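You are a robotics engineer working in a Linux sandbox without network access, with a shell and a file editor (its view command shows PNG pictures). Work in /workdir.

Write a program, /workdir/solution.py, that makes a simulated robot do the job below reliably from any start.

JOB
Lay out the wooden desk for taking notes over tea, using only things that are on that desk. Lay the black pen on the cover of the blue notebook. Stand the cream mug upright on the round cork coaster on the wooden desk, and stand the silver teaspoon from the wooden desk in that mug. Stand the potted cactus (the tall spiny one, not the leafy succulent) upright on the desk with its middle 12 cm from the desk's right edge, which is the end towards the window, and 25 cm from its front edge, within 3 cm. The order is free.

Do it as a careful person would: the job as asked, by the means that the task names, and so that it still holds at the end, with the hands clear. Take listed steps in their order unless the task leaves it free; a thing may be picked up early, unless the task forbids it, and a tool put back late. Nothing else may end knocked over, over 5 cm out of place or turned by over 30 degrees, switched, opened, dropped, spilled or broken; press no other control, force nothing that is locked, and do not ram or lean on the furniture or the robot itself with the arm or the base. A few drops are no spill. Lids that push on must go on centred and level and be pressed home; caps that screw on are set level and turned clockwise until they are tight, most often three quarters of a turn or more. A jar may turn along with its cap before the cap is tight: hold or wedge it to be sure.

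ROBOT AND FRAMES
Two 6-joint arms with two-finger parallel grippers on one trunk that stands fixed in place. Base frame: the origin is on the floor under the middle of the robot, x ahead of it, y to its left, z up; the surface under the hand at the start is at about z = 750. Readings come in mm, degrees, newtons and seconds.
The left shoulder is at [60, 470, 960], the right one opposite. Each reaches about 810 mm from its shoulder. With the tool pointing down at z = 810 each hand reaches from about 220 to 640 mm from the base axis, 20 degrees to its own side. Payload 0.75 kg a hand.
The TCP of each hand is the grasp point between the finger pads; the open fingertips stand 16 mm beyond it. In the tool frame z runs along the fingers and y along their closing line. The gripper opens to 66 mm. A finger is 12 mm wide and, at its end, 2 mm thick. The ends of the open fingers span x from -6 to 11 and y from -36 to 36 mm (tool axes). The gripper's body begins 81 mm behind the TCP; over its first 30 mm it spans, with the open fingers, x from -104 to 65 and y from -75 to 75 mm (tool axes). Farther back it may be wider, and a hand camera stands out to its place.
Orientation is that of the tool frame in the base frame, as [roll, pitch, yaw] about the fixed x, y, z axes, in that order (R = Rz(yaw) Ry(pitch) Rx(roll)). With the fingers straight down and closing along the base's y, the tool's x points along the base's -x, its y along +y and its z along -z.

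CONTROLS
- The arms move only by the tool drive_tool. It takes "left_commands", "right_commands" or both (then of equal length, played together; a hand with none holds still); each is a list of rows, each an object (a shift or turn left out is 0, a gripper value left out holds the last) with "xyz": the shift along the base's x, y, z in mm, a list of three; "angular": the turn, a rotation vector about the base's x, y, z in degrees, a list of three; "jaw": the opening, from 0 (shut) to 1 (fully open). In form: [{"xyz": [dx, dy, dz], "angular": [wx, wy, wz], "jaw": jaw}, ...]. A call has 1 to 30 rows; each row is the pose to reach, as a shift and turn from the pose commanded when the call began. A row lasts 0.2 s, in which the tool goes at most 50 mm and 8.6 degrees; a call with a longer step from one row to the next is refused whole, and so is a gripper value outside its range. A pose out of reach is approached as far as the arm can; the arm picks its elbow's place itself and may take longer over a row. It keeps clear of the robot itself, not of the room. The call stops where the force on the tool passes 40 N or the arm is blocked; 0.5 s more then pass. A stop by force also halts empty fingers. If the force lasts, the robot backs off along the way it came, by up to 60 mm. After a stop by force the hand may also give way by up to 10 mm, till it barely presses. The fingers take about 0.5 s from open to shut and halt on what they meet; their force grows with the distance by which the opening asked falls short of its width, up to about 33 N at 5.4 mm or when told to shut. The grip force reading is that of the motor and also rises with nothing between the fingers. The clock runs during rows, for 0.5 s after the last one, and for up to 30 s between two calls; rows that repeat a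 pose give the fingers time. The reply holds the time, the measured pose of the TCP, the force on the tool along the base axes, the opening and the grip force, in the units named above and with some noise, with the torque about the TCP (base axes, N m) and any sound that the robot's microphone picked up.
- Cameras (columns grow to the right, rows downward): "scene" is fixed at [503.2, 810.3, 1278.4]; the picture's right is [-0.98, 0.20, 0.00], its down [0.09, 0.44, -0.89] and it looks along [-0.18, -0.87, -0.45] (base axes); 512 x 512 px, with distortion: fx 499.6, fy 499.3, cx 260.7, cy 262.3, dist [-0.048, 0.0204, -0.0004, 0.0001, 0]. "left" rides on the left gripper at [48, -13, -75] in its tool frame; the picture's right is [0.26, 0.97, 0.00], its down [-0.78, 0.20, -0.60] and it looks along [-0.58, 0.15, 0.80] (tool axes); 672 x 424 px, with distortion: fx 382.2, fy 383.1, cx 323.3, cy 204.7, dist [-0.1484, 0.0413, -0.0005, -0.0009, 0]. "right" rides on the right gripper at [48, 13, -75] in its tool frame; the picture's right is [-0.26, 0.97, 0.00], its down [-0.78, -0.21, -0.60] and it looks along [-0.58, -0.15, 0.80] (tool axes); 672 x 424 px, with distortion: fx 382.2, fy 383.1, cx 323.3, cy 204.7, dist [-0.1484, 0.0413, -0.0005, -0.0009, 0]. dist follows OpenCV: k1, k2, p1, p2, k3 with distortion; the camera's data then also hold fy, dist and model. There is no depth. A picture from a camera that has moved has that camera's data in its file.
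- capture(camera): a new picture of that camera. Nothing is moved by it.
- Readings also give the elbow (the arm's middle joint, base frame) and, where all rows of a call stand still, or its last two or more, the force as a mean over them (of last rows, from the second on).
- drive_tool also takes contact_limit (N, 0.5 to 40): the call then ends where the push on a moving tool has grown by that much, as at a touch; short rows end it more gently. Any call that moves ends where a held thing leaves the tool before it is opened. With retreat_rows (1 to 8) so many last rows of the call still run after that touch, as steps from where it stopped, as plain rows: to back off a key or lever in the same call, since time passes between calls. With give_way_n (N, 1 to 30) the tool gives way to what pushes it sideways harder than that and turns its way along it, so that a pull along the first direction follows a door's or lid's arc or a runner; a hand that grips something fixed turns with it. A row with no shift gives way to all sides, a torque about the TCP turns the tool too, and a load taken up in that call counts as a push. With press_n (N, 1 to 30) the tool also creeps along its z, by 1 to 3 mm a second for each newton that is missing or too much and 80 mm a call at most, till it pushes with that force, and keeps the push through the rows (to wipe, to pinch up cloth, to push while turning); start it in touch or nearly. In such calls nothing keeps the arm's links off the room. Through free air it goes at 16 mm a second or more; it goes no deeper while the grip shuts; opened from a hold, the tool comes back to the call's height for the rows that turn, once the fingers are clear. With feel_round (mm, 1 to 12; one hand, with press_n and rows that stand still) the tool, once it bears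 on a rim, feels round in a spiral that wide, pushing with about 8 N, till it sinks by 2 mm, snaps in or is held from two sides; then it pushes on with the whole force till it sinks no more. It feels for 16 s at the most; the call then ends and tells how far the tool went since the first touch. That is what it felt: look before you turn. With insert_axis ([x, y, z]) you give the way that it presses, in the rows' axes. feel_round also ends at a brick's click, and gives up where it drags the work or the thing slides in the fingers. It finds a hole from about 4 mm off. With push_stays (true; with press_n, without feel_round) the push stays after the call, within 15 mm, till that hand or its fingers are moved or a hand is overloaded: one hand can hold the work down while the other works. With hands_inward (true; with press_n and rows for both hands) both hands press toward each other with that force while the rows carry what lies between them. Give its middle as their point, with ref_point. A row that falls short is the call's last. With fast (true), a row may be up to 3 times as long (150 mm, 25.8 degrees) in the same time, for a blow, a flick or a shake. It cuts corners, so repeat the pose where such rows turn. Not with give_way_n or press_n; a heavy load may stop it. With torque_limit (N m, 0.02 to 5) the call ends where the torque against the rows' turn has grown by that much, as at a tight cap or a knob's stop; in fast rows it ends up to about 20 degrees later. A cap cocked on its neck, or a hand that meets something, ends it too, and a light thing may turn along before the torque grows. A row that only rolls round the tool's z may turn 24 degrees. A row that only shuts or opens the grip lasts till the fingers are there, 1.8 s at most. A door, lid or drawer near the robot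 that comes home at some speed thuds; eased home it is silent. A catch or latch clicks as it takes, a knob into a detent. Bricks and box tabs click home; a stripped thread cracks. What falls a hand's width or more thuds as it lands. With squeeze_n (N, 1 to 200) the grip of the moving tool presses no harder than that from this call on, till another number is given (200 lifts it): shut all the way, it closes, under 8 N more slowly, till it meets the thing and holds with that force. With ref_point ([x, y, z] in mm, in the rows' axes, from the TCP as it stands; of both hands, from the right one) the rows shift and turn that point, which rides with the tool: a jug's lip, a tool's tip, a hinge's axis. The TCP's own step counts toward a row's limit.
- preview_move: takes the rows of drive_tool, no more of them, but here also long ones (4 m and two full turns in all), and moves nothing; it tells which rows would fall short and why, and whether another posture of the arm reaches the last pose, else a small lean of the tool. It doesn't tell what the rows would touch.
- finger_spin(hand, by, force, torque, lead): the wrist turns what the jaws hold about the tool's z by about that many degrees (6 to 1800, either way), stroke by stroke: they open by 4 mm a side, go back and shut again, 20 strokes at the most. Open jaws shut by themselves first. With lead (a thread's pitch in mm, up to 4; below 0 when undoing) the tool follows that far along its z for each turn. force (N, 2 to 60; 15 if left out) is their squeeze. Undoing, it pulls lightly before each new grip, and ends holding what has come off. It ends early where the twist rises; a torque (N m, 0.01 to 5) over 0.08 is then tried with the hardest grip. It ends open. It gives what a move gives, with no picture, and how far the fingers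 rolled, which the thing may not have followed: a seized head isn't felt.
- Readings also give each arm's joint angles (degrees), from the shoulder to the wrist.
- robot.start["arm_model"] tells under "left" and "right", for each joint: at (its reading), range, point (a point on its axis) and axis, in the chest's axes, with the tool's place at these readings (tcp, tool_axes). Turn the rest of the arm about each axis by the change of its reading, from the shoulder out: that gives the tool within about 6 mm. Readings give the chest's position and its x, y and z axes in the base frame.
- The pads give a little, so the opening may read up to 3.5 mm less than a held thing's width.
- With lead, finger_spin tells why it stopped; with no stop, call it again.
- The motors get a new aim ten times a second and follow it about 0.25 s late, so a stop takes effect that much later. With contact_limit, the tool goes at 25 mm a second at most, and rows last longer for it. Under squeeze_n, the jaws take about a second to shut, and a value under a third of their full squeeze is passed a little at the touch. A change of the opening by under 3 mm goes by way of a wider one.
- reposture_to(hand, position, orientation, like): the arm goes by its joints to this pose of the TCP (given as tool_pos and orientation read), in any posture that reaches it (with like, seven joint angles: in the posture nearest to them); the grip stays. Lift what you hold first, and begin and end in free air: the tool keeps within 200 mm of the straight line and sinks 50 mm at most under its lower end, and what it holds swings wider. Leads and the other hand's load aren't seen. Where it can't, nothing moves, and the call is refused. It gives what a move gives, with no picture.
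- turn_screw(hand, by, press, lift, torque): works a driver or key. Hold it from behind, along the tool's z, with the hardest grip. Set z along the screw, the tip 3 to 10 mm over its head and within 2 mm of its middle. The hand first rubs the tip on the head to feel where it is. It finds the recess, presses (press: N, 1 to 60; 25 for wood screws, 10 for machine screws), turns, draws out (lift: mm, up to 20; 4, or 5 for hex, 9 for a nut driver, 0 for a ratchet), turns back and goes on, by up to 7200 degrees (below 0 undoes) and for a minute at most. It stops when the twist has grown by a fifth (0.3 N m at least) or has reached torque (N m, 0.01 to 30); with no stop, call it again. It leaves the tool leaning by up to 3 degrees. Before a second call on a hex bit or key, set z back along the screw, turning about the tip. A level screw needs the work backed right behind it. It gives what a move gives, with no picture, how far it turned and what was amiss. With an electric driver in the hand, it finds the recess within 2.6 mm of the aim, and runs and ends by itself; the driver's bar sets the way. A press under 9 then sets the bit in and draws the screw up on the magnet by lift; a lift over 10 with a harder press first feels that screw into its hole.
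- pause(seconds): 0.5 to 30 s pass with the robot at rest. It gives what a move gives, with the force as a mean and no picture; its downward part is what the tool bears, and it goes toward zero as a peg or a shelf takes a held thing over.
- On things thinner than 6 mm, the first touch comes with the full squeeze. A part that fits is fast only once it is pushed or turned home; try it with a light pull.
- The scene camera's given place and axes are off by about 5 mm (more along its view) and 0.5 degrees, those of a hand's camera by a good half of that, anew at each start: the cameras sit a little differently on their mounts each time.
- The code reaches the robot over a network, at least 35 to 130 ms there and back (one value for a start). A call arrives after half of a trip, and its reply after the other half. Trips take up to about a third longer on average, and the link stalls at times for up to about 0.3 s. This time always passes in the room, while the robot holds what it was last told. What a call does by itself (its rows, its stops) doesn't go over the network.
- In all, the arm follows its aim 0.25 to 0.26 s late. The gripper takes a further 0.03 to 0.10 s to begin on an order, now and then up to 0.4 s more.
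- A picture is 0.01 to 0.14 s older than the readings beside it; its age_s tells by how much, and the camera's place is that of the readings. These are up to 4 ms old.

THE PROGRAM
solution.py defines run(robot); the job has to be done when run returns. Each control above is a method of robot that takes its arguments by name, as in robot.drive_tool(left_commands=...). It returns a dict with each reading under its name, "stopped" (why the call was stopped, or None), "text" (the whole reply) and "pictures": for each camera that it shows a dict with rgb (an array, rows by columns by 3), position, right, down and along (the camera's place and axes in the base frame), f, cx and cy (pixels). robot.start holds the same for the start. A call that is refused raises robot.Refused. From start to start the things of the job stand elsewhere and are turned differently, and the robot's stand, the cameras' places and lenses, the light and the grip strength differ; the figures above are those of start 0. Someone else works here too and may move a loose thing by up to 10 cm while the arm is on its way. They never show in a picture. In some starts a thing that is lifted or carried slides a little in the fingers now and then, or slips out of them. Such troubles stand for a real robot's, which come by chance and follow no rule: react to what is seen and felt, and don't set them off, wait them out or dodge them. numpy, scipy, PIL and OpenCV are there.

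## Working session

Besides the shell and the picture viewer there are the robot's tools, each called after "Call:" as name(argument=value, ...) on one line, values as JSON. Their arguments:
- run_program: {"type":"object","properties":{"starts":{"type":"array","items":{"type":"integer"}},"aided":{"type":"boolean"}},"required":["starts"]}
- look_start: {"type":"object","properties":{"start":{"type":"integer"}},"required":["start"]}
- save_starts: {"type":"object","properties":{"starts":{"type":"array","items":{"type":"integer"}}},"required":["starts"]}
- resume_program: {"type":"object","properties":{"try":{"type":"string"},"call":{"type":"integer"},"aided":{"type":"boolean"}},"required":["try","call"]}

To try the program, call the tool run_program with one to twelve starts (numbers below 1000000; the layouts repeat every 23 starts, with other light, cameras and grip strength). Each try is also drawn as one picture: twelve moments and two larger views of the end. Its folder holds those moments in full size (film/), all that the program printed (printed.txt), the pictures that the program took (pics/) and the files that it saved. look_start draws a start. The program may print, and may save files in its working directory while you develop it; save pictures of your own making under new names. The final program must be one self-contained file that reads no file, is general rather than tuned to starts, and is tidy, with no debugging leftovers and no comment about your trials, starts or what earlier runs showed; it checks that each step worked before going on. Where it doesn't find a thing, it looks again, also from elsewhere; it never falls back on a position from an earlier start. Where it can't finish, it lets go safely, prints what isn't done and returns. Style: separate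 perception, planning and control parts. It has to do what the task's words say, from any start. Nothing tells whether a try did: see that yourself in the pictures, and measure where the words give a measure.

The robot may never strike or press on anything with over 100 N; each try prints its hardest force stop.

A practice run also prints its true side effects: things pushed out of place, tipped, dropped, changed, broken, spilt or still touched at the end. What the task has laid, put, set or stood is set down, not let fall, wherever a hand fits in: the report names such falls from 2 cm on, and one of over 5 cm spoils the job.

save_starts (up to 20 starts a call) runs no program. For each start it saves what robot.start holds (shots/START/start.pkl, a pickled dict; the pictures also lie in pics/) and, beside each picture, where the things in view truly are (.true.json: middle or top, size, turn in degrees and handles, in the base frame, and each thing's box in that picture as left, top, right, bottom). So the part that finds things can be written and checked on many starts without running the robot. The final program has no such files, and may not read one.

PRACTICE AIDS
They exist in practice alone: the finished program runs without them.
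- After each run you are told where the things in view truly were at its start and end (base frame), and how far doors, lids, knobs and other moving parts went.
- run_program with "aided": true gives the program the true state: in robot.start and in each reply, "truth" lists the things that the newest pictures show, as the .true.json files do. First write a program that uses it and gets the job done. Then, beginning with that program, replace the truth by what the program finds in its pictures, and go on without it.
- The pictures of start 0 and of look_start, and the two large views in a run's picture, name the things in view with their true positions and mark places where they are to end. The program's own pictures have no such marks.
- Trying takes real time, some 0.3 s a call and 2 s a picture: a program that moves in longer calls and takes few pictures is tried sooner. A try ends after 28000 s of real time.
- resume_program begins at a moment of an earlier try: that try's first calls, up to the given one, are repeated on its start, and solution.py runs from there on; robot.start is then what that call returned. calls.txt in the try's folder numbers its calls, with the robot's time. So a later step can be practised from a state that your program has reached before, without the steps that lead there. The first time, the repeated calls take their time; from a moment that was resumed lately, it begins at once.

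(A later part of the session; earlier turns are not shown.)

```bash
cd /workdir && cat src/p4_room.py
```

```text
# ======================================================================================================
# Perception: the desk and what else stands on it
# ======================================================================================================

DESK_GRID = Grid((-60, -760), (940, 640), 2.0)
WOOD_SHADES = np.array([4.12, 0.3, 0.44])


class Desk:
    """The desk top: a frame at its front right corner, x along the right edge and y along the front edge."""

    DEPTH = 720.0

    def __init__(self, pose, edges_seen):
        self.pose, self.edges_seen = pose, edges_seen

    def local(self, places):
        return (np.asarray(places)[..., :2] - self.pose[:2, 3]) @ self.pose[:2, :2]

    def holds(self, places, margin=0.0):
        local = self.local(places)
        return (local > margin).all(-1) & (local[..., 0] < self.DEPTH - margin)

    def point(self, from_front, from_right):
        return transform(self.pose, [[from_front, from_right, 0]])[0]


def desk_surface(grains):
    """Points at which several views agree on the grain, which lie on the desk, and the direction across the grain."""
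    total, squares = sum(g.texture for g in grains), sum(g.texture ** 2 for g in grains)
    count = sum(g.mask.astype(np.float32) for g in grains)
    agreement = blur((total ** 2 - squares) / np.maximum(count * (count - 1), 1), 5)
    agreed = cv2.morphologyEx(np.uint8(agreement > 0.3), cv2.MORPH_OPEN, np.ones((25, 25), np.uint8)) > 0
    slopes = np.stack([slope[agreed] for slope in np.gradient(total)])
    across = np.linalg.eigh(slopes @ slopes.T)[1][:, 1]
    return Calibration.GRID.place(np.argwhere(agreed)), np.arctan2(*(across * np.sign(across[0]))[::-1])


def colour_cast(views, points):
    """By how much one camera's views show these points of the desk off the usual shades of its wood."""
    points, shades = np.c_[points, np.full(len(points), DESK_Z)], [np.tile(WOOD_SHADES, (50, 1))]
    for sight in map(Sight, views):
        pixels = sight.view.project(points)
        shades.append(sight.view.sample(sight.shades, pixels)[sight.shows(pixels)])
    return (np.median(np.vstack(shades), 0) - WOOD_SHADES) * (1, 0.85, 0.4)


def edge_step(sights, pose, axis, offsets):
    """How sharply the wood ends at lines that lie at offsets along one axis of a frame, and how much of each is seen."""
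    along = np.arange(0, 700, 4.0)
    local = np.zeros((len(offsets), len(along), 3))
    local[..., axis], local[..., 1 - axis] = offsets[:, None], along
    total, count = np.zeros(local.shape[:2]), np.zeros(local.shape[:2])
    for sight in sights:
        over_desk = (sight.view.eye - pose[:3, 3]) @ pose[:3, axis] > offsets[:, None] - 20
        inner, outer = [sight.view.project(transform(pose, local) + d * pose[:3, axis]) for d in (4, -4)]
        jump = sight.view.sample(sight.shades, inner) - sight.view.sample(sight.shades, outer)
        shown = sight.shows(inner) & sight.shows(outer) & over_desk
        total += shown * np.clip(jump @ [-0.15, 1, 0.5], -0.25, 0.25)
        count += shown
    seen = np.sum(count > 0, 1)
    return np.sum(total / np.maximum(count, 1), 1) / (seen + 12), seen * 4.0


def find_desk(grains, sights):
    """Finds the front and right edges as the lines, just outside the grain that was seen, at which the wood ends."""
    points, rough_yaw = desk_surface(grains)
    fits = []
    for yaw in rough_yaw + rad(np.arange(-3, 3.1, 0.4)):
        axes = turn(2, yaw)[:2, :2]
        pose = upright(*axes @ np.percentile(points[::20] @ axes, 0.2, axis=0), yaw)
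        edges = []
        for axis in (0, 1):
            offsets = np.arange(-130, 16, 2.0)
            steps = np.convolve(edge_step(sights, pose, axis, offsets)[0], [0.3, 0.4, 0.3], "same")
            edges.append((steps.max(), offsets[steps.argmax()] if steps.max() > 0.05 else 0.0))
        (front, x), (right, y) = edges
        fits.append((front + right, pose @ frame(origin=(x, y, 0)), (front, right)))
    _, pose, steps = max(fits, key=lambda fit: fit[0])
    note("desk", pose[:2, 3], np.degrees(yaw_of(pose)), steps)
    beyond = [edge_step(sights, pose, axis, np.array([-28.0]))[1][0] for axis in (0, 1)]
    return Desk(pose, [step > 0.05 and length > 80 for step, length in zip(steps, beyond)])


def screen_layers(sight):
    """Three images of a view: where a screen is lit, where none is, and the pattern on the screen."""
    glow = ramp(sight.shades[..., 1], -0.12, -0.25) * ramp(sight.shades[..., 0], 4.2, 4.6) * ramp(sight.shades[..., 2], 0, -0.06)
    lit = cv2.morphologyEx(np.uint8(glow > 0.5), cv2.MORPH_OPEN, np.ones((5, 5), np.uint8))
    lit, clear = cv2.morphologyEx(lit, cv2.MORPH_CLOSE, np.ones((31, 31), np.uint8)) > 0, sight.view.clear > 0
    lit, unlit = np.float32(lit & clear), np.float32(~lit & clear)

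    def smooth(image, sigma):
        return blur(image * lit, sigma) / (blur(lit, sigma) + 1e-4)

    pattern = smooth(sight.shades[..., 0], 3) - smooth(sight.shades[..., 0], 16)
    return cv2.merge([lit, unlit, lit * pattern / np.sqrt(smooth(pattern ** 2, 20) + 1e-3)])


class ScreenPlane:
    """What the views show on an upright plane, which is the yz plane of a pose."""

    STEP, HALF_LENGTH, LOW, HIGH = 8.0, 720, 110, 350

    def __init__(self, layers, pose):
        self.pose, self.along = pose, np.arange(-self.HALF_LENGTH, self.HALF_LENGTH, self.STEP)
        origin, shape = transform(pose, [(0, -self.HALF_LENGTH, self.LOW)])[0], (int((self.HIGH - self.LOW) / self.STEP), len(self.along))
        flats = [view.on_plane(image, origin, self.STEP * UP, self.STEP * pose[:3, 1], shape)
                 for view, image in layers if (origin - view.eye) @ pose[:3, 0] > 40]
        flats = np.array(flats + [np.zeros(shape + (3,), np.float32)])
        self.lit, self.unlit, pattern = np.moveaxis(flats.sum(0), -1, 0)
        self.pairs = np.sum(self.lit * (self.lit - 1 + 2 * self.unlit), 0)
        self.agreed = np.sum(pattern ** 2 - np.sum(flats[..., 2] ** 2, 0), 0)
        self.agreement = self.agreed.sum() / (self.pairs.sum() + 800)

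    def middle(self):
        return np.average(self.along, weights=np.maximum(self.agreed, 1e-6))

    def ends(self):
        """How far the screen may go to each side: up to where the views show that it does not."""
        dark = self.along[self.unlit.sum(0) > 3 * self.lit.sum(0) + 8]
        return dark[dark < self.middle()].max(initial=-self.HALF_LENGTH), dark[dark > self.middle()].min(initial=self.HALF_LENGTH)


def find_monitor(sights, desk):
    """The monitor, as a slab on the upright plane on which the views agree best about the screen's picture."""
    layers = [(sight.view, screen_layers(sight)) for sight in sights]
    layers = [(view, image) for view, image in layers if image[..., 0].sum() > 1500]
    pivot = desk.pose @ frame(origin=(250, 400, 0))
    for yaws, offsets in ((np.arange(-76, 77, 4), np.arange(80, 600, 12)), (np.arange(-4, 4.1), np.arange(-12, 13, 3))):
        yaw, offset = combinations(rad(yaws), offsets)
        planes = (ScreenPlane(layers, pose) for pose in pivot @ frame(turn(2, yaw)) @ upright(offset, 0, z=0))
        best = max(planes, key=lambda plane: plane.agreement)
        pivot = best.pose @ frame(origin=(0, best.middle(), 0))
    note("monitor", len(layers), round(best.agreement, 2), round(best.pairs.sum()), desk.local(transform(best.pose, [(0, e, 0) for e in best.ends()])).round().ravel())
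    right, left = best.ends()
    return Thing("monitor", best.pose, [block("blue", (-6, right - 12, 58), (34, left + 12, 385))], best.agreement)


def clutter_distances(sights, desk):
    """For each cell of the desk grid, the distance to the nearest part of the desk that something unknown covers."""
    wood, views = mosaic(sights, "wood", DESK_GRID, DESK_Z)
    covered = np.uint8((wood < 0.03) & (views > 0) & desk.holds(DESK_GRID.places()))
    covered = cv2.morphologyEx(covered, cv2.MORPH_OPEN, np.ones((15, 15), np.uint8))
    return cv2.distanceTransform(1 - covered, cv2.DIST_L2, 5) * DESK_GRID.step


class Scene:
    """What is known of the desk and the things on it; it is kept up to date from pictures."""

    GOOD_SCORE, GOOD_SUPPORT = 0.3, 0.42

    def __init__(self):
        self.desk = self.monitor = self.clutter = None
        self.things, self.tried_grasps = {}, []

    def fixtures(self):
        return [self.monitor] if self.monitor else []

    def surface_under(self, name, place):
        """Height of what a thing rests on at a place."""
        notebook, coaster = self.things.get("notebook"), self.things.get("coaster")
        if notebook and name != "notebook" and (np.abs(transform(inverse(notebook.pose), [place])[0, :2]) < (77, 105)).all():
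            return DESK_Z + NOTEBOOK_HEIGHT
        if coaster and name not in ("coaster", "notebook") and norm((place - coaster.place)[:2]) < 50:
            return DESK_Z + COASTER_HEIGHT
        return DESK_Z

    def spoon_stands(self):
        return "spoon" in self.things and points_down(self.things["spoon"].pose)

    def spoon_is_at_mug(self, reach):
        spoon, mug = self.things.get("spoon"), self.things.get("mug")
        return bool(spoon and mug) and norm((spoon.place - mug.place)[:2]) < reach

    def put(self, thing):
        """Takes note of where a thing is; a spoon that stands in the mug goes along with the mug."""
        if thing.name == "mug" and "mug" in self.things and self.spoon_stands():
            self.things["spoon"] = Thing("spoon", thing.pose @ inverse(self.things["mug"].pose) @ self.things["spoon"].pose)
        self.things[thing.name] = thing

    def _prepare(self, sights, name):
        """Leaves out of the sights whatever could hide the named thing or be taken for it."""
        others = [thing for other, thing in self.things.items() if other not in (name, "notebook", "coaster")]
        for sight in sights:
            sight.leave_out(others + self.fixtures())

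    def _search_desk(self, name, sights):
        self._prepare(sights, name)
        grid = Grid((150, -620), (860, 480), 2.0 if name in THIN else 3.0)
        found = candidates(name, sights, grid, self.desk.holds)
        note("search", name, [(t.place.round(), round(t.score, 2), round(t.support, 2), round(t.seen, 2)) for t in found])
        return [thing for thing in found if thing.score > self.GOOD_SCORE]

    def take_stock(self, sights):
        """Searches the whole desk for the things that are not known."""
        for name in ("mug", "cactus", "notebook", "coaster"):
            if name not in self.things:
                self.things.update({name: thing for thing in self._search_desk(name, sights)[:1]})
        thin = [self._search_desk(name, sights) + [None] for name in THIN if name not in self.things]
        choices = [[thing for thing in choice if thing] for choice in itertools.product(*thin)]
        apart = [c for c in choices if len(c) < 2 or abs(transform(inverse(c[0].pose), [c[1].place])[0, 1]) > 8
                 or norm(c[0].place - c[1].place) > 70]
        self.things.update({thing.name: thing for thing in max(apart, key=lambda c: sum(thing.score for thing in c))})

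    def map_clutter(self, sights):
        for sight in sights:
            sight.leave_out(list(self.things.values()) + self.fixtures())
        self.clutter = clutter_distances(sights, self.desk)

    def relocate(self, name, sights, reach=125):
        """Looks for a resting thing round its last known place; tells whether it was found."""
        last = self.things[name]
        self._prepare(sights, name)
        half = reach + max(np.abs(part.points).max() for part in last.parts) + 15
        grid, z = Grid(last.place[:2] - half, last.place[:2] + half, 2.0), self.surface_under(name, last.place)

        def allowed(places):
            return self.desk.holds(places) & (norm(places - last.place[:2]) < reach)

        for _ in range(2):
            found = candidates(name, sights, grid, allowed, z, upright(*last.place[:2], yaw_of(last.pose), z))
            note("relocate", name, last.place.round(), [(t.place.round(1), round(t.score, 2), round(t.support, 2), round(t.seen, 2)) for t in found])
            found = [thing for thing in found if thing.score > self.GOOD_SCORE
                     or norm(thing.place - last.place) < 12 and thing.support > self.GOOD_SUPPORT and thing.seen > 0.25]
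            if not found:
                return False
            tried, z = z, self.surface_under(name, found[0].place)
            if z == tried:
                break
        self.put(found[0])
        return True

    def find_standing_spoon(self, sights):
        """Looks for the spoon in the mug; tells whether it stands there."""
        for sight in sights:
            sight.leave_out(self.fixtures())
        spoon = find_spoon_in(self.things["mug"], sights)
        note("standing spoon", len(sights), spoon.place, spoon.support)
        if spoon.support > self.GOOD_SUPPORT:
            self.put(spoon)
        return spoon.support > self.GOOD_SUPPORT

    def confirm(self, name, sights):
        """Trims a thing's pose by a close view that shows part of it; tells whether it is still there."""
        self._prepare(sights, name)
        last = self.things[name]
        fit = fit_outline(last, sights)
        note("confirm", name, fit.place - last.place, np.degrees(yaw_of(fit.pose @ inverse(last.pose))).round(1), round(fit.support, 2), round(fit.seen, 2))
        if name in THIN:
            fit.pose = fit.pose @ frame(origin=((last.place - fit.place) @ fit.pose[:3, 0], 0, 0))
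        if fit.support > self.GOOD_SUPPORT:
            self.put(fit)
        return fit.support > self.GOOD_SUPPORT

    def find_held(self, name, tool, sights):
        """Updates the pose of a thing in the fingers; tells whether the pictures show it there."""
        self._prepare(sights, name)
        fit = find_in_grip(self.things[name], tool, sights)
        if fit.score > self.GOOD_SUPPORT:
            self.put(Thing(name, fit.pose))
        return fit.score > self.GOOD_SUPPORT

    def gone_from_place(self, names, sights, in_view=0.6):
        """Those of the things that are not where they were, though the pictures show this much of that place."""
        gone = []
        for name in names:
            if name == "spoon" and self.spoon_stands():
                continue
            self._prepare(sights, name)
            fit = fit_outline(self.things[name], sights)
            note("still there?", name, in_view, round(fit.support, 2), round(fit.seen, 2), fit.place - self.things[name].place)
            if fit.seen > in_view and fit.support < 0.33:
                gone.append(name)
        return gone
```

```bash
cd /workdir && cat src/p5_plan.py
```

```text
# ======================================================================================================
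# Planning: free space, ways through it, places to look from
# ======================================================================================================

ALOFT_Z = DESK_Z + 150
BODY_SPHERES = np.array([(x, y, -89, 15) for x in (-9, 9) for y in (-62, -31, 0, 31, 62)]
                        + [(50, y, -81, 16) for y in (-13, 13)] + [(-85, y, -118, 27) for y in (-8, 8)]
                        + [(-52, 0, -120, 20), (-16, 0, -118, 28), (0, 0, -145, 34), (0, 0, -175, 34), (0, 0, -200, 38)], float)
FINGER_SPHERES = 24


def other_hand(hand):
    return HANDS[1 - HANDS.index(hand)]


def hand_spheres(gap):
    """The fingers and then the rest of the hand as spheres (x, y, z, radius) in the tool frame."""
    z, edge, side = combinations((15, 5, -9, -27, -47, -67), (0, 1), (-1, 1))
    share = np.minimum((FINGERTIP - z) / 63, 1)
    radius = 1 + 13 * share
    x = np.where(edge, 8 + 7 * share, -1 - 12 * share)
    return np.vstack([np.stack([x, side * (gap / 2 + radius), z, radius], -1), BODY_SPHERES])


def arm_spheres(model, joints, gap=FULL_GAP):
    """The hand and the forearm as spheres in the base frame, for an array of joint vectors."""
    elbow, wrist, tool = model.chain(joints)
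    hand, shares = hand_spheres(gap), np.linspace(0.17, 1, 6)[:, None]
    centres = np.concatenate([transform(tool, hand[:, :3]), wrist[..., None, :] + shares * (elbow - wrist)[..., None, :]], -2)
    radii = np.broadcast_to(np.r_[hand[:, 3], [40] * len(shares)], centres.shape[:-1])
    return np.concatenate([centres, radii[..., None]], -1)


def body_points(name):
    """Points that fill a thing, in its own frame."""
    clouds = []
    for part in SHAPES[name]:
        low, high = part.points.min(0), part.points.max(0)
        if part.is_round:
            clouds += [ring(high[0], z, 12) for z in np.linspace(low[2], high[2], 3)]
        else:
            clouds.append(np.stack(combinations(*[np.linspace(a, b, int((b - a) / 25) + 2) for a, b in zip(low, high)]), -1))
    return np.vstack(clouds)


def slab_distance(sideways, upward):
    return np.hypot(np.maximum(sideways, 0), np.maximum(upward, 0)) + np.minimum(np.maximum(sideways, upward), 0)


def part_distance(points, pose, part):
    """Distance of points from the box or cylinder round a part."""
    low, high = part.points.min(0), part.points.max(0)
    local = np.abs((points - pose[:3, 3]) @ pose[:3, :3] - (low + high) / 2)
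    x, y, z = np.moveaxis(local - (high - low) / 2, -1, 0)
    return slab_distance(norm(local[..., :2]) - high[0] if part.is_round else slab_distance(x, y), z) - part.fringe


def workable(joints, margin=rad(4)):
    """Whether joint vectors keep off the joints' stops, the stretched elbow and the straight wrist."""
    low, margin = np.maximum(JOINT_RANGE[0], rad([-120, -104, 27, -175, 11, -175])), margin * np.array([1, 0.35, 1, 1, 1, 1])
    with np.errstate(invalid="ignore"):
        return ((joints > low + margin) & (joints < JOINT_RANGE[1] - margin)).all(-1)


def travel(a, b):
    return norm((a - b) * [1.5, 1.5, 1.2, 0.8, 0.8, 0.5])


def joint_line(start, end):
    return np.linspace(start, end, int(np.abs(end - start).max() / rad(1.5)) + 2)


def pose_line(start, end):
    spin = turn_between(start, end)
    shares = np.linspace(0, 1, int(max(norm(end[:3, 3] - start[:3, 3]) / 6, norm(spin) / rad(2))) + 2)[:, None]
    return frame(Rotation.from_rotvec(shares * spin).as_matrix() @ start[:3, :3],
                 start[:3, 3] + shares * (end[:3, 3] - start[:3, 3]))


TRUNK = [Thing("trunk", np.eye(4), [block("grey", TRUNK_LOW, TRUNK_HIGH)])] + [
    Thing("trunk", upright(*SHOULDER[hand][:2]), [lathe("grey", [(100, 83), (100, 105)]), lathe("grey", [(75, 83), (75, 290)])])
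    for hand in HANDS]
TRUNK_GUARD = 9.0   # the robot itself keeps the hand, as its motors read it, this far from the trunk
Load = namedtuple("Load", "name pose")


class Space:
    """The room that one arm has: the desk, all that stands on it, the trunk and the other arm."""

    def __init__(self, hand, model, scene, others, load=None):
        self.hand, self.model, self.scene, self.others, self.load = hand, model, scene, others, load
        self.obstacles = TRUNK + scene.fixtures() + list(scene.things.values())
        if scene.monitor is None:
            self.obstacles.append(Thing("unseen", np.eye(4), [block("grey", (540, -900, 0), (1500, 900, 1300))]))

    def carrying(self, load):
        space = copy.copy(self)
        space.load = load
        return space

    def without(self, name):
        space = self.carrying(None)
        space.obstacles = [thing for thing in self.obstacles if thing.name != name]
        return space

    def supposing(self, thing):
        scene = copy.copy(self.scene)
        scene.things = {**scene.things, thing.name: thing}
        return Space(self.hand, self.model, scene, self.others)

    def _distances(self, points):
        """For each piece of the surroundings, its name and the distance of the points from it."""
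        yield "desk", points[..., 2] - DESK_Z
        if self.scene.clutter is not None:
            cells = np.clip(DESK_GRID.cell(points), 0, np.array(DESK_GRID.shape) - 1).astype(int)
            yield "clutter", slab_distance(self.scene.clutter[cells[..., 0], cells[..., 1]], points[..., 2] - DESK_Z - 48)
        for thing in self.obstacles:
            for index, part in enumerate(thing.parts):
                yield (thing.name, index), part_distance(points, thing.pose, part)

    def room_round(self, points, ignore=()):
        """Least distance of each cloud of points from what is on and round the desk."""
        return np.min([free.min(-1) for name, free in self._distances(points) if name != "desk" and name[0] not in ignore], 0)

    @staticmethod
    def _sphere_distance(points, spheres):
        squares = np.sum(points ** 2, -1)[..., None] + np.sum(spheres[:, :3] ** 2, -1) - 2 * points @ spheres[:, :3].T
        return np.min(np.sqrt(np.maximum(squares, 0)) - spheres[:, 3], -1)

    def clearance(self, joints, gap=FULL_GAP, touch=(), load=None):
        """Least free distance round the arm and its load; the fingers and the load may meet what is named in touch."""
        load, good = load or self.load, workable(joints, rad(1))
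        joints, borne = np.where(good[..., None], joints, 0), ()
        spheres, as_read = arm_spheres(self.model, joints, gap), arm_spheres(NOMINAL_ARM[self.hand], joints, gap)[..., :3]
        points, radii = spheres[..., :3], spheres[..., 3]
        body = slice(FINGER_SPHERES, radii.shape[-1])
        least = np.minimum(np.min(self._sphere_distance(points[..., ::2, :], self.others) - radii[..., ::2], -1) - 35,
                           np.min(part_distance(as_read, TRUNK[0].pose, TRUNK[0].parts[0]) - radii - TRUNK_GUARD, -1))
        if load:
            borne = ("mug", "spoon") if load.name == "mug" and self.scene.spoon_stands() else (load.name,)
            carried = transform(self.model.pose(joints) @ load.pose, body_points(load.name))
            points, radii = np.concatenate([points, carried], -2), np.concatenate([radii, 0 * carried[..., 0]], -1)
        for name, distance in self._distances(points):
            if name[0] not in borne:
                free = distance - radii
                least = np.minimum(least, np.min(free[..., body] if name in touch or name[0] in touch else free, -1))
        return np.where(good, least, -np.inf)

    def straight(self, start, pose):
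        """Joint path on which the tool goes straight to a pose, or None."""
        return self.through(pose_line(self.model.pose(start), pose))

    def through(self, poses):
        path = self.model.solve(poses)
        return path if workable(path, rad(-2)).all() and np.abs(np.diff(path, axis=0)).max() < rad(14) else None

    def is_free(self, path, gap, margin=18.0):
        """Whether a path keeps the margin, or as much of it as its tight ends allow."""
        if path is None:
            return False
        free = self.clearance(path, gap)
        gone = np.r_[0, np.cumsum(norm(np.diff(self.model.pose(path)[:, :3, 3], axis=0)))]
        needed = np.minimum(free[0] + 0.12 * gone, free[-1] + 0.12 * (gone[-1] - gone)) - 4
        return bool(np.all(free >= np.minimum(needed, margin)))

    def _lowest(self, joints, gap):
        spheres = arm_spheres(self.model, joints, gap)
        lowest = np.min(spheres[..., 2] - spheres[..., 3], -1)
        if self.load:
            carried = transform(self.model.pose(joints) @ self.load.pose, body_points(self.load.name))
            lowest = np.minimum(lowest, carried[..., 2].min(-1))
        return lowest

    def climb(self, joints, gap, height=ALOFT_Z):
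        """Joint path that takes the hand above a height without turning it, or None."""
        rise, pose = height - self._lowest(joints, gap), self.model.pose(joints)
        if rise < 5:
            return joints[None]
        inward = unit((SHOULDER[self.hand] - pose[:3, 3]) * [1, 1, 0])
        for aside in [np.zeros(3), 30 * inward, 70 * inward, *ring(50, 0, 8)]:
            path = self.straight(joints, shifted(pose, rise * UP + aside))
            if self.is_free(path, gap, 10):
                return path
        return None

    def route(self, start, end, gap=FULL_GAP, height=ALOFT_Z):
        """Joint path that climbs to a height, crosses and comes down again, or None."""
        up, down = self.climb(start, gap, height), self.climb(end, gap, height)
        up, down = start[None] if up is None else up, end[None] if down is None else down
        a, b, random = up[-1], down[-1], np.random.default_rng(0)
        tucks = [rad([0, -t, t * bend, 0, 0, 0]) for t in (0, 6, 14, 25, 40) for bend in (0, 0.8)]
        detours = [(tuck, tuck) for tuck in tucks[1:]] + list(rad(random.normal([0, -15, 5, 0, 0, 0], 20, (60, 2, 6))))
        for first, second in detours:
            stops = [a, 0.75 * a + 0.25 * b + first, 0.25 * a + 0.75 * b + second, b]
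            path = np.vstack([joint_line(p, q) for p, q in zip(stops, stops[1:])])
            lowest = self._lowest(path, gap)
            if lowest.min() > min(height, lowest[0], lowest[-1]) - 12 and self.is_free(path, gap, 25):
                return np.vstack([up, path, down[::-1]])
        return None

    def level_route(self, start, end, gap):
        """Joint path on which the tool only turns about the vertical, as low as is safe, or None."""
        first, last = self.model.pose(start), self.model.pose(end)
        yaw = yaw_of(last @ inverse(first))
        inward = unit((SHOULDER[self.hand] - (first[:3, 3] + last[:3, 3]) / 2) * [1, 1, 0])
        shares = np.linspace(0, 1, 70)
        bulge = np.minimum(np.minimum(shares, 1 - shares) * 4, 1)[:, None]
        for rise, aside, spin in itertools.product((0, 40, 85, 125), (0, 60, -60, 130, -130), (yaw, yaw - 2 * np.pi * np.sign(yaw))):
            for turning in (shares, ramp(shares, 0.4, 1), ramp(shares, 0, 0.6)):
                places = first[:3, 3] + shares[:, None] * (last - first)[:3, 3] + rise * UP + bulge * aside * inward
                across = frame(turn(2, spin * turning) @ first[:3, :3], places)
                path = self.through(np.vstack([pose_line(first, across[0]), across, pose_line(across[-1], last)]))
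                if self.is_free(path, gap, 14):
                    return path
        return None

    def viewpoints(self, sample, mount, points, near, distance, elevation, seen_from=(), ignore=(), height=ALOFT_Z,
                   along=np.zeros(3)):
        """Postures from which the hand's camera shows the points, best first; sample is any view of that camera.

        Those are preferred that are near a posture, look along a line, and differ from the places seen from before.
        """
        random, count, middle = np.random.default_rng(1), 9000, points.mean(0)
        axes = tool_axes(random.uniform(-np.pi, np.pi, count), rad(55) * random.random(count), random.uniform(-np.pi, np.pi, count))
        aims = unit(np.c_[random.uniform(-0.1, 0.1, count), random.uniform(-0.28, 0.12, count), np.ones(count)])
        rays = np.einsum("nij,nj->ni", axes @ mount[:3, :3], aims)
        ranges = distance * random.uniform(0.85, 1.9, count)
        cameras = frame(axes @ mount[:3, :3], middle - rays * ranges[:, None])
        joints = self.model.solve(cameras @ inverse(mount))
        cost = 2 * ranges / distance + 0.7 * travel(joints, near) + (np.arcsin(-rays[:, 2]) - elevation) ** 2 * 6
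        cost -= 5 * np.abs(rays @ along)
        for eye in seen_from:
            cost += 4 * ramp(rays @ unit(middle - eye), 0.75, 1)
        pick = np.flatnonzero(workable(joints, rad(8)))
        pick = pick[self._lowest(joints[pick], FULL_GAP) > height - 5]
        pick = pick[np.argsort(cost[pick])[:900]]
        pick = np.concatenate([some[self.clearance(joints[some]) > 25] for some in np.array_split(pick, 12)])
        if not len(pick):
            return joints[pick]
        shown = sample.sample(sample.clear, sample.project(transform(sample.pose @ inverse(cameras[pick]), points))) > 250
        lines = points[:, None] + (cameras[pick, None, None, :3, 3] - points[:, None]) * np.linspace(0.04, 0.9, 20)[:, None]
        for name, free in self._distances(lines):
            if name not in ("desk", "clutter") and name[0] not in ignore:
                shown &= free.min(-1) > 2
        for line, flags in zip(np.moveaxis(lines, 1, 0), shown.T):
            flags &= self._sphere_distance(line, self.others).min(-1) > 8
        order = np.argsort(cost[pick] - 8 * shown.mean(1))
        return joints[pick[order[shown.mean(1)[order] > 0.25]]]


# ======================================================================================================
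# Planning: grasps and places
# ======================================================================================================

Options = namedtuple("Options", "poses costs")
Handling = namedtuple("Handling", "open_gap held_gap release_gap back_off lift press touch")
HANDLING = {
    "pen": Handling(28, 10, 24, 65, 30, 2.0, ("desk", "clutter", "pen")),
    "spoon": Handling(24, 6, 20, 65, 30, 2.5, ("desk", "clutter", "spoon")),
    "mug": Handling(30, 8, 26, 65, 30, 0.0, ("desk", "clutter", ("mug", 0))),
    "cactus": Handling(FULL_GAP, 58, FULL_GAP, 65, 25, 0.0, ("desk", "clutter", ("cactus", 0))),
}
Pick = namedtuple("Pick", "hand grasp hover lifts put cost")
Put = namedtuple("Put", "goal release above away cost")
AWKWARD = 5.5


def flat_grasps(thing):
    """Tool poses that pinch a pen or a spoon's handle with the fingertips down on what it lies on."""
    is_spoon = thing.name == "spoon"
    along, tilt, lean, roll = combinations((-52, -44, -36, -28, -14, 0, 14) if is_spoon else (-30, -15, 0, 15, 30),
                                           rad(np.arange(-40, 41, 10)), rad([-24, -12, 0, 12, 24]), (0, np.pi))
    axes = turn(0, lean) @ tool_axes(0.0, tilt, roll)
    tips = transform(frame(axes), [(-2.1, 0, FINGERTIP), (8.9, 0, FINGERTIP)])
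    lowest = tips[np.arange(len(tips)), tips[..., 2].argmin(1)]
    pinch = np.c_[(lowest + tips.mean(1))[:, :2] / 2, lowest[:, 2]]
    origins = np.c_[along, 4 * np.tan(lean), 5 * np.abs(np.sin(lean))] - pinch
    if is_spoon:
        costs = np.abs(along + 40) / 30 + np.abs(tilt - rad(25)) * 1.5 + np.abs(lean) * 10
    else:
        costs = np.abs(along) / 30 + np.abs(tilt) * 2 + np.abs(lean) * 5
    return Options(thing.pose @ frame(axes, origins), costs)


def mug_grasps(mug):
    """Tool poses that pinch the mug's wall from above, leaning along the wall."""
    around, tilt, roll = combinations(rad(np.arange(45, 316, 15)), rad(np.arange(-50, 51, 10)), (0, np.pi))
    axes = tool_axes(np.pi / 2, tilt, roll)
    on_rim = np.c_[np.full(len(tilt), MUG_RADIUS - 3), -7 * np.sin(tilt), np.full(len(tilt), MUG_HEIGHT)]
    broad_edge_down = np.maximum(axes[:, 2, 0], 0)
    poses = frame(turn(2, around)) @ frame(axes, on_rim) @ upright(-2.5, 0, z=16 - 6 * broad_edge_down)
    return Options(mug.pose @ poses, tilt ** 2 * 3 + broad_edge_down + 0.3 * np.abs(np.sin(around)))


def pot_grasps(cactus):
    """Tool poses that take the cactus by its pot, well under the rim, with the fingers closing level."""
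    heading, tilt, roll, z = combinations(rad(np.arange(0, 360, 10)), rad(np.arange(20, 66, 7.5)), (0, np.pi), (33, 40, 47))
    poses = cactus.pose @ frame(tool_axes(heading, tilt, roll), z[:, None] * UP) @ frame(origin=(-3, 0, 2))
    level = np.abs(poses[:, 2, 1]) < 0.1
    return Options(poses[level], ((tilt - rad(50)) ** 2 * 4 + (z - 33) / 12)[level])


GRASPS = {"pen": flat_grasps, "spoon": flat_grasps, "mug": mug_grasps, "cactus": pot_grasps}
TARGET = {"pen": "notebook", "mug": "coaster", "spoon": "mug", "cactus": None}
CACTUS_FROM_FRONT, CACTUS_FROM_RIGHT = 250.0, 120.0


def final_places(name, scene):
    """The poses in which a thing may be let go to do its part of the job."""
    target, yaws = scene.things.get(TARGET[name]), rad(np.arange(0, 360, 15))
    if name == "pen":
        x, y, yaw = combinations((-30, 0, 30), (0,), yaws)
        overhang = np.abs(x) + 71 * np.abs(np.cos(yaw))
        keep = overhang < 64
        return Options((target.pose @ upright(x, y, yaw, NOTEBOOK_HEIGHT))[keep], (overhang / 60)[keep] ** 2)
    if name == "mug":
        return Options(upright(*target.place[:2], yaws, DESK_Z + COASTER_HEIGHT), np.zeros(len(yaws)))
    if name == "spoon":
        heading, lean = combinations(yaws, rad([8, 14, 20]))
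        return Options(spoon_poses_in(target, heading, lean, 42 * np.tan(lean), MUG_FLOOR + 2), np.abs(lean - rad(18)) * 3)
    x, y, yaw = combinations((-12, 0, 12), (-12, 0, 12), yaws)
    goal = scene.desk.point(CACTUS_FROM_FRONT, CACTUS_FROM_RIGHT)
    return Options(upright(goal[0] + x, goal[1] + y, yaw), np.hypot(x, y) / 3)


def leaning_too(places):
    """The places, and at a cost the same with a lean from which a thing rights itself."""
    leans = frame(Rotation.from_rotvec(ring(rad(6), 0, 6)).as_matrix(), 3 * UP)
    return Options(np.concatenate([places.poses, *(places.poses @ leans[:, None])]),
                   np.concatenate([places.costs, np.tile(places.costs + 2, len(leans))]))


def is_done(name, scene):
    """Whether a thing is, as far as is known, where the job wants it."""
    thing, target = scene.things.get(name), scene.things.get(TARGET[name])
    if thing is None or TARGET[name] and target is None:
        return False
    if name == "pen":
        ends = transform(inverse(target.pose) @ thing.pose, [(-66, 0, 0), (66, 0, 0)])
        return bool((np.abs(ends[:, :2]) < (77, 105)).all())
    if name == "spoon":
        return scene.spoon_stands() and scene.spoon_is_at_mug(MUG_RADIUS)
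    goal = target.place if target else scene.desk.point(CACTUS_FROM_FRONT, CACTUS_FROM_RIGHT)
    return thing.is_upright and norm((thing.place - goal)[:2]) < (11 if target else 20)


def tightness(clearance):
    """Cost of passing this close to something."""
    return np.where(clearance < 3, np.inf, 3 * (1 - np.clip(clearance, 0, 25) / 25) ** 2)


def strain(joints):
    """Cost of postures near the ends of the arm's range."""
    cost = 1.5 * ramp(joints[..., 2], rad(65), rad(30)) + ramp(joints[..., 4], rad(35), rad(14)) + ramp(joints[..., 1], rad(65), rad(69))
    return np.where(workable(joints), np.nan_to_num(cost), np.inf)


def backed_off(poses, distance):
    return poses @ frame(origin=(0, 0, -distance))


def plan_puts(space, name, holds, starts, base_costs, places):
    """Ways to set a thing down, best first, as (index of the hold, Put); holds are its poses in the tool frame."""
    handling, model = HANDLING[name], space.model
    release = places.poses @ inverse(holds)[:, None]
    joints = model.solve(release)
    costs = base_costs[:, None] + places.costs + strain(joints) + 0.5 * np.nan_to_num(travel(joints, starts[:, None]))
    order = np.argsort(costs, axis=None)[:min(np.isfinite(costs).sum(), 2400)]
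    into_mug = points_down(places.poses[0])
    touch = ("desk", ("mug", 0) if into_mug else TARGET[name] if places.poses[0, 2, 3] > DESK_Z + 1 else None)
    for first in range(0, len(order), 400):
        i, j = np.unravel_index(order[first:first + 400], costs.shape)
        poses, load = release[i, j], Load(name, holds[i])
        if into_mug:
            tips = transform(places.poses[j], [SPOON_TIP])[:, 0]
            above = shifted(poses, space.scene.things["mug"].place + (MUG_HEIGHT + 18) * UP - tips)
            away = shifted(backed_off(poses, 35), 25 * UP)
        else:
            above, away = shifted(poses, handling.lift * UP), backed_off(poses, handling.back_off)
        free = [space.clearance(joints[i, j], handling.release_gap, touch, load),
                space.clearance(model.solve(above), handling.held_gap, touch, load),
                space.without(name).clearance(model.solve(away), FULL_GAP)]
        if into_mug:
            free.append(space.without(name).clearance(joints[i, j], handling.release_gap) + 6)
        total = costs[i, j] + tightness(np.min(free, 0)) + strain(model.solve(above)) + 0.5 * strain(model.solve(away))
        for k in np.argsort(total)[:np.isfinite(total).sum()]:
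            yield i[k], Put(places.poses[j[k]], poses[k], above[k], away[k], total[k])


def carry_path(space, start, put):
    """Joint path that takes the load to the pose above its place, or None."""
    gap, end = HANDLING[space.load.name].held_gap, space.model.solve(put.above)
    if space.straight(end, put.release) is None:
        return None
    stays_level = (put.above @ inverse(space.model.pose(start)))[2, 2] > 0.9
    path = space.level_route(start, end, gap) if stays_level or space.load.name not in THIN else None
    if path is None and (space.load.name in THIN or not stays_level):
        path = space.route(start, end, gap, DESK_Z + 40)
    return path


def lift_shifts(space, name):
    """The shifts by which a thing is raised, and drawn out from under what overhangs it or in from the end of the reach."""
    thing, lift = space.scene.things[name], HANDLING[name].lift * UP
    asides = np.vstack([np.zeros(3)] + [ring(radius, 0, 16) for radius in (15, 30, 50)])
    room = space.room_round(transform(thing.pose, body_points(name)) + (asides + lift)[:, None], (name, "notebook", "coaster", *THIN))
    inward = (SHOULDER[space.hand] - thing.place) * [1, 1, 0]
    wished = 50 * unit(inward) * ramp(norm(inward), 610, 680)
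    aside = asides[np.argmax(np.minimum(room, 14) - 0.1 * norm(asides - wished))]
    return [10 * UP, aside + 8 * UP, aside + lift] if room[0] < 14 and aside.any() else [0.25 * aside + 14 * UP, aside + lift]


def plan_pick(space, name, places, near):
    """The best grasp of a thing by one arm from which it can be brought to one of the places, or None."""
    thing, handling, model = space.scene.things[name], HANDLING[name], space.model
    (grasps, costs), lifts = GRASPS[name](thing), lift_shifts(space, name)
    stages = [grasps, backed_off(grasps, handling.back_off / 2), backed_off(grasps, handling.back_off), shifted(grasps, lifts[-1])]
    stages = model.solve(np.array(stages))
    costs = costs + strain(stages).max(0)
    for tried in space.scene.tried_grasps:
        costs += 0.7 * ramp(norm((grasps - tried)[:, :3, 3]) + LEVER * norm(turn_between(tried, grasps)), 30, 0)
    grasps, (at, halfway, hover, lifted), costs = grasps[costs < np.inf], stages[:, costs < np.inf], costs[costs < np.inf]
    if not len(costs):
        return None
    holds = inverse(grasps) @ thing.pose
    touch = handling.touch + (("notebook", "coaster") if thing.place[2] > DESK_Z + 1 else ())
    free = [space.clearance(at, handling.open_gap, touch), space.clearance(halfway, handling.open_gap, touch),
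            space.clearance(hover), space.clearance(lifted, handling.held_gap, touch, Load(name, holds))]
    costs = costs + tightness(np.min(free, 0)) + 0.4 * travel(hover, near)
    failures = np.zeros(len(costs))
    for i, put in plan_puts(space, name, holds, lifted, costs, places):
        if failures[i] >= 3:
            continue
        if space.straight(hover[i], grasps[i]) is not None:
            if carry_path(space.carrying(Load(name, holds[i])), lifted[i], put) is not None:
                return Pick(space.hand, grasps[i], hover[i], lifts, put, put.cost)
        failures[i] += 1
        if failures.sum() > 24:
            break
    return None


def best_pick(spaces, name, places, postures):
    """The best pick by any of the arms, which stand at these postures; or None."""
    picks = [plan_pick(space, name, places, postures[space.hand]) for space in spaces]
    return min(filter(None, picks), key=lambda pick: pick.cost, default=None)


def free_places(space, name, near):
    """Poses on bare desk round a place, at which a thing may be put down for the time being."""
    x, y, yaw = combinations(np.arange(-200, 201, 50), np.arange(-250, 251, 50), rad(np.arange(0, 360, 45)))
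    poses = upright(near[0] + x, near[1] + y, yaw)
    points = transform(poses, body_points(name))
    room = space.room_round(points, (name,))
    keep = (room > 20) & space.scene.desk.holds(points, 40).all(-1)
    return Options(poses[keep], (np.hypot(x, y) / 120 + 2 * ramp(room, 70, 20))[keep])


def halfway_places(spaces, name, places, postures):
    """Free places from which a thing is easier to bring to its final place than from where it is."""
    scene = spaces[0].scene
    poses, costs = free_places(spaces[0], name, scene.things[name].place)
    nearest = np.argsort(costs + np.random.default_rng(0).uniform(0, 1.2, len(costs)))[:36]
    onward = np.full(len(poses), np.inf)
    for index in nearest:
        pick = best_pick([space.supposing(Thing(name, poses[index])) for space in spaces], name, places, postures)
        onward[index] = pick.cost if pick else np.inf
    keep = onward < min(onward.min() + 1.5, AWKWARD)
    return Options(poses[keep], onward[keep] - onward.min()) if keep.any() else None
```

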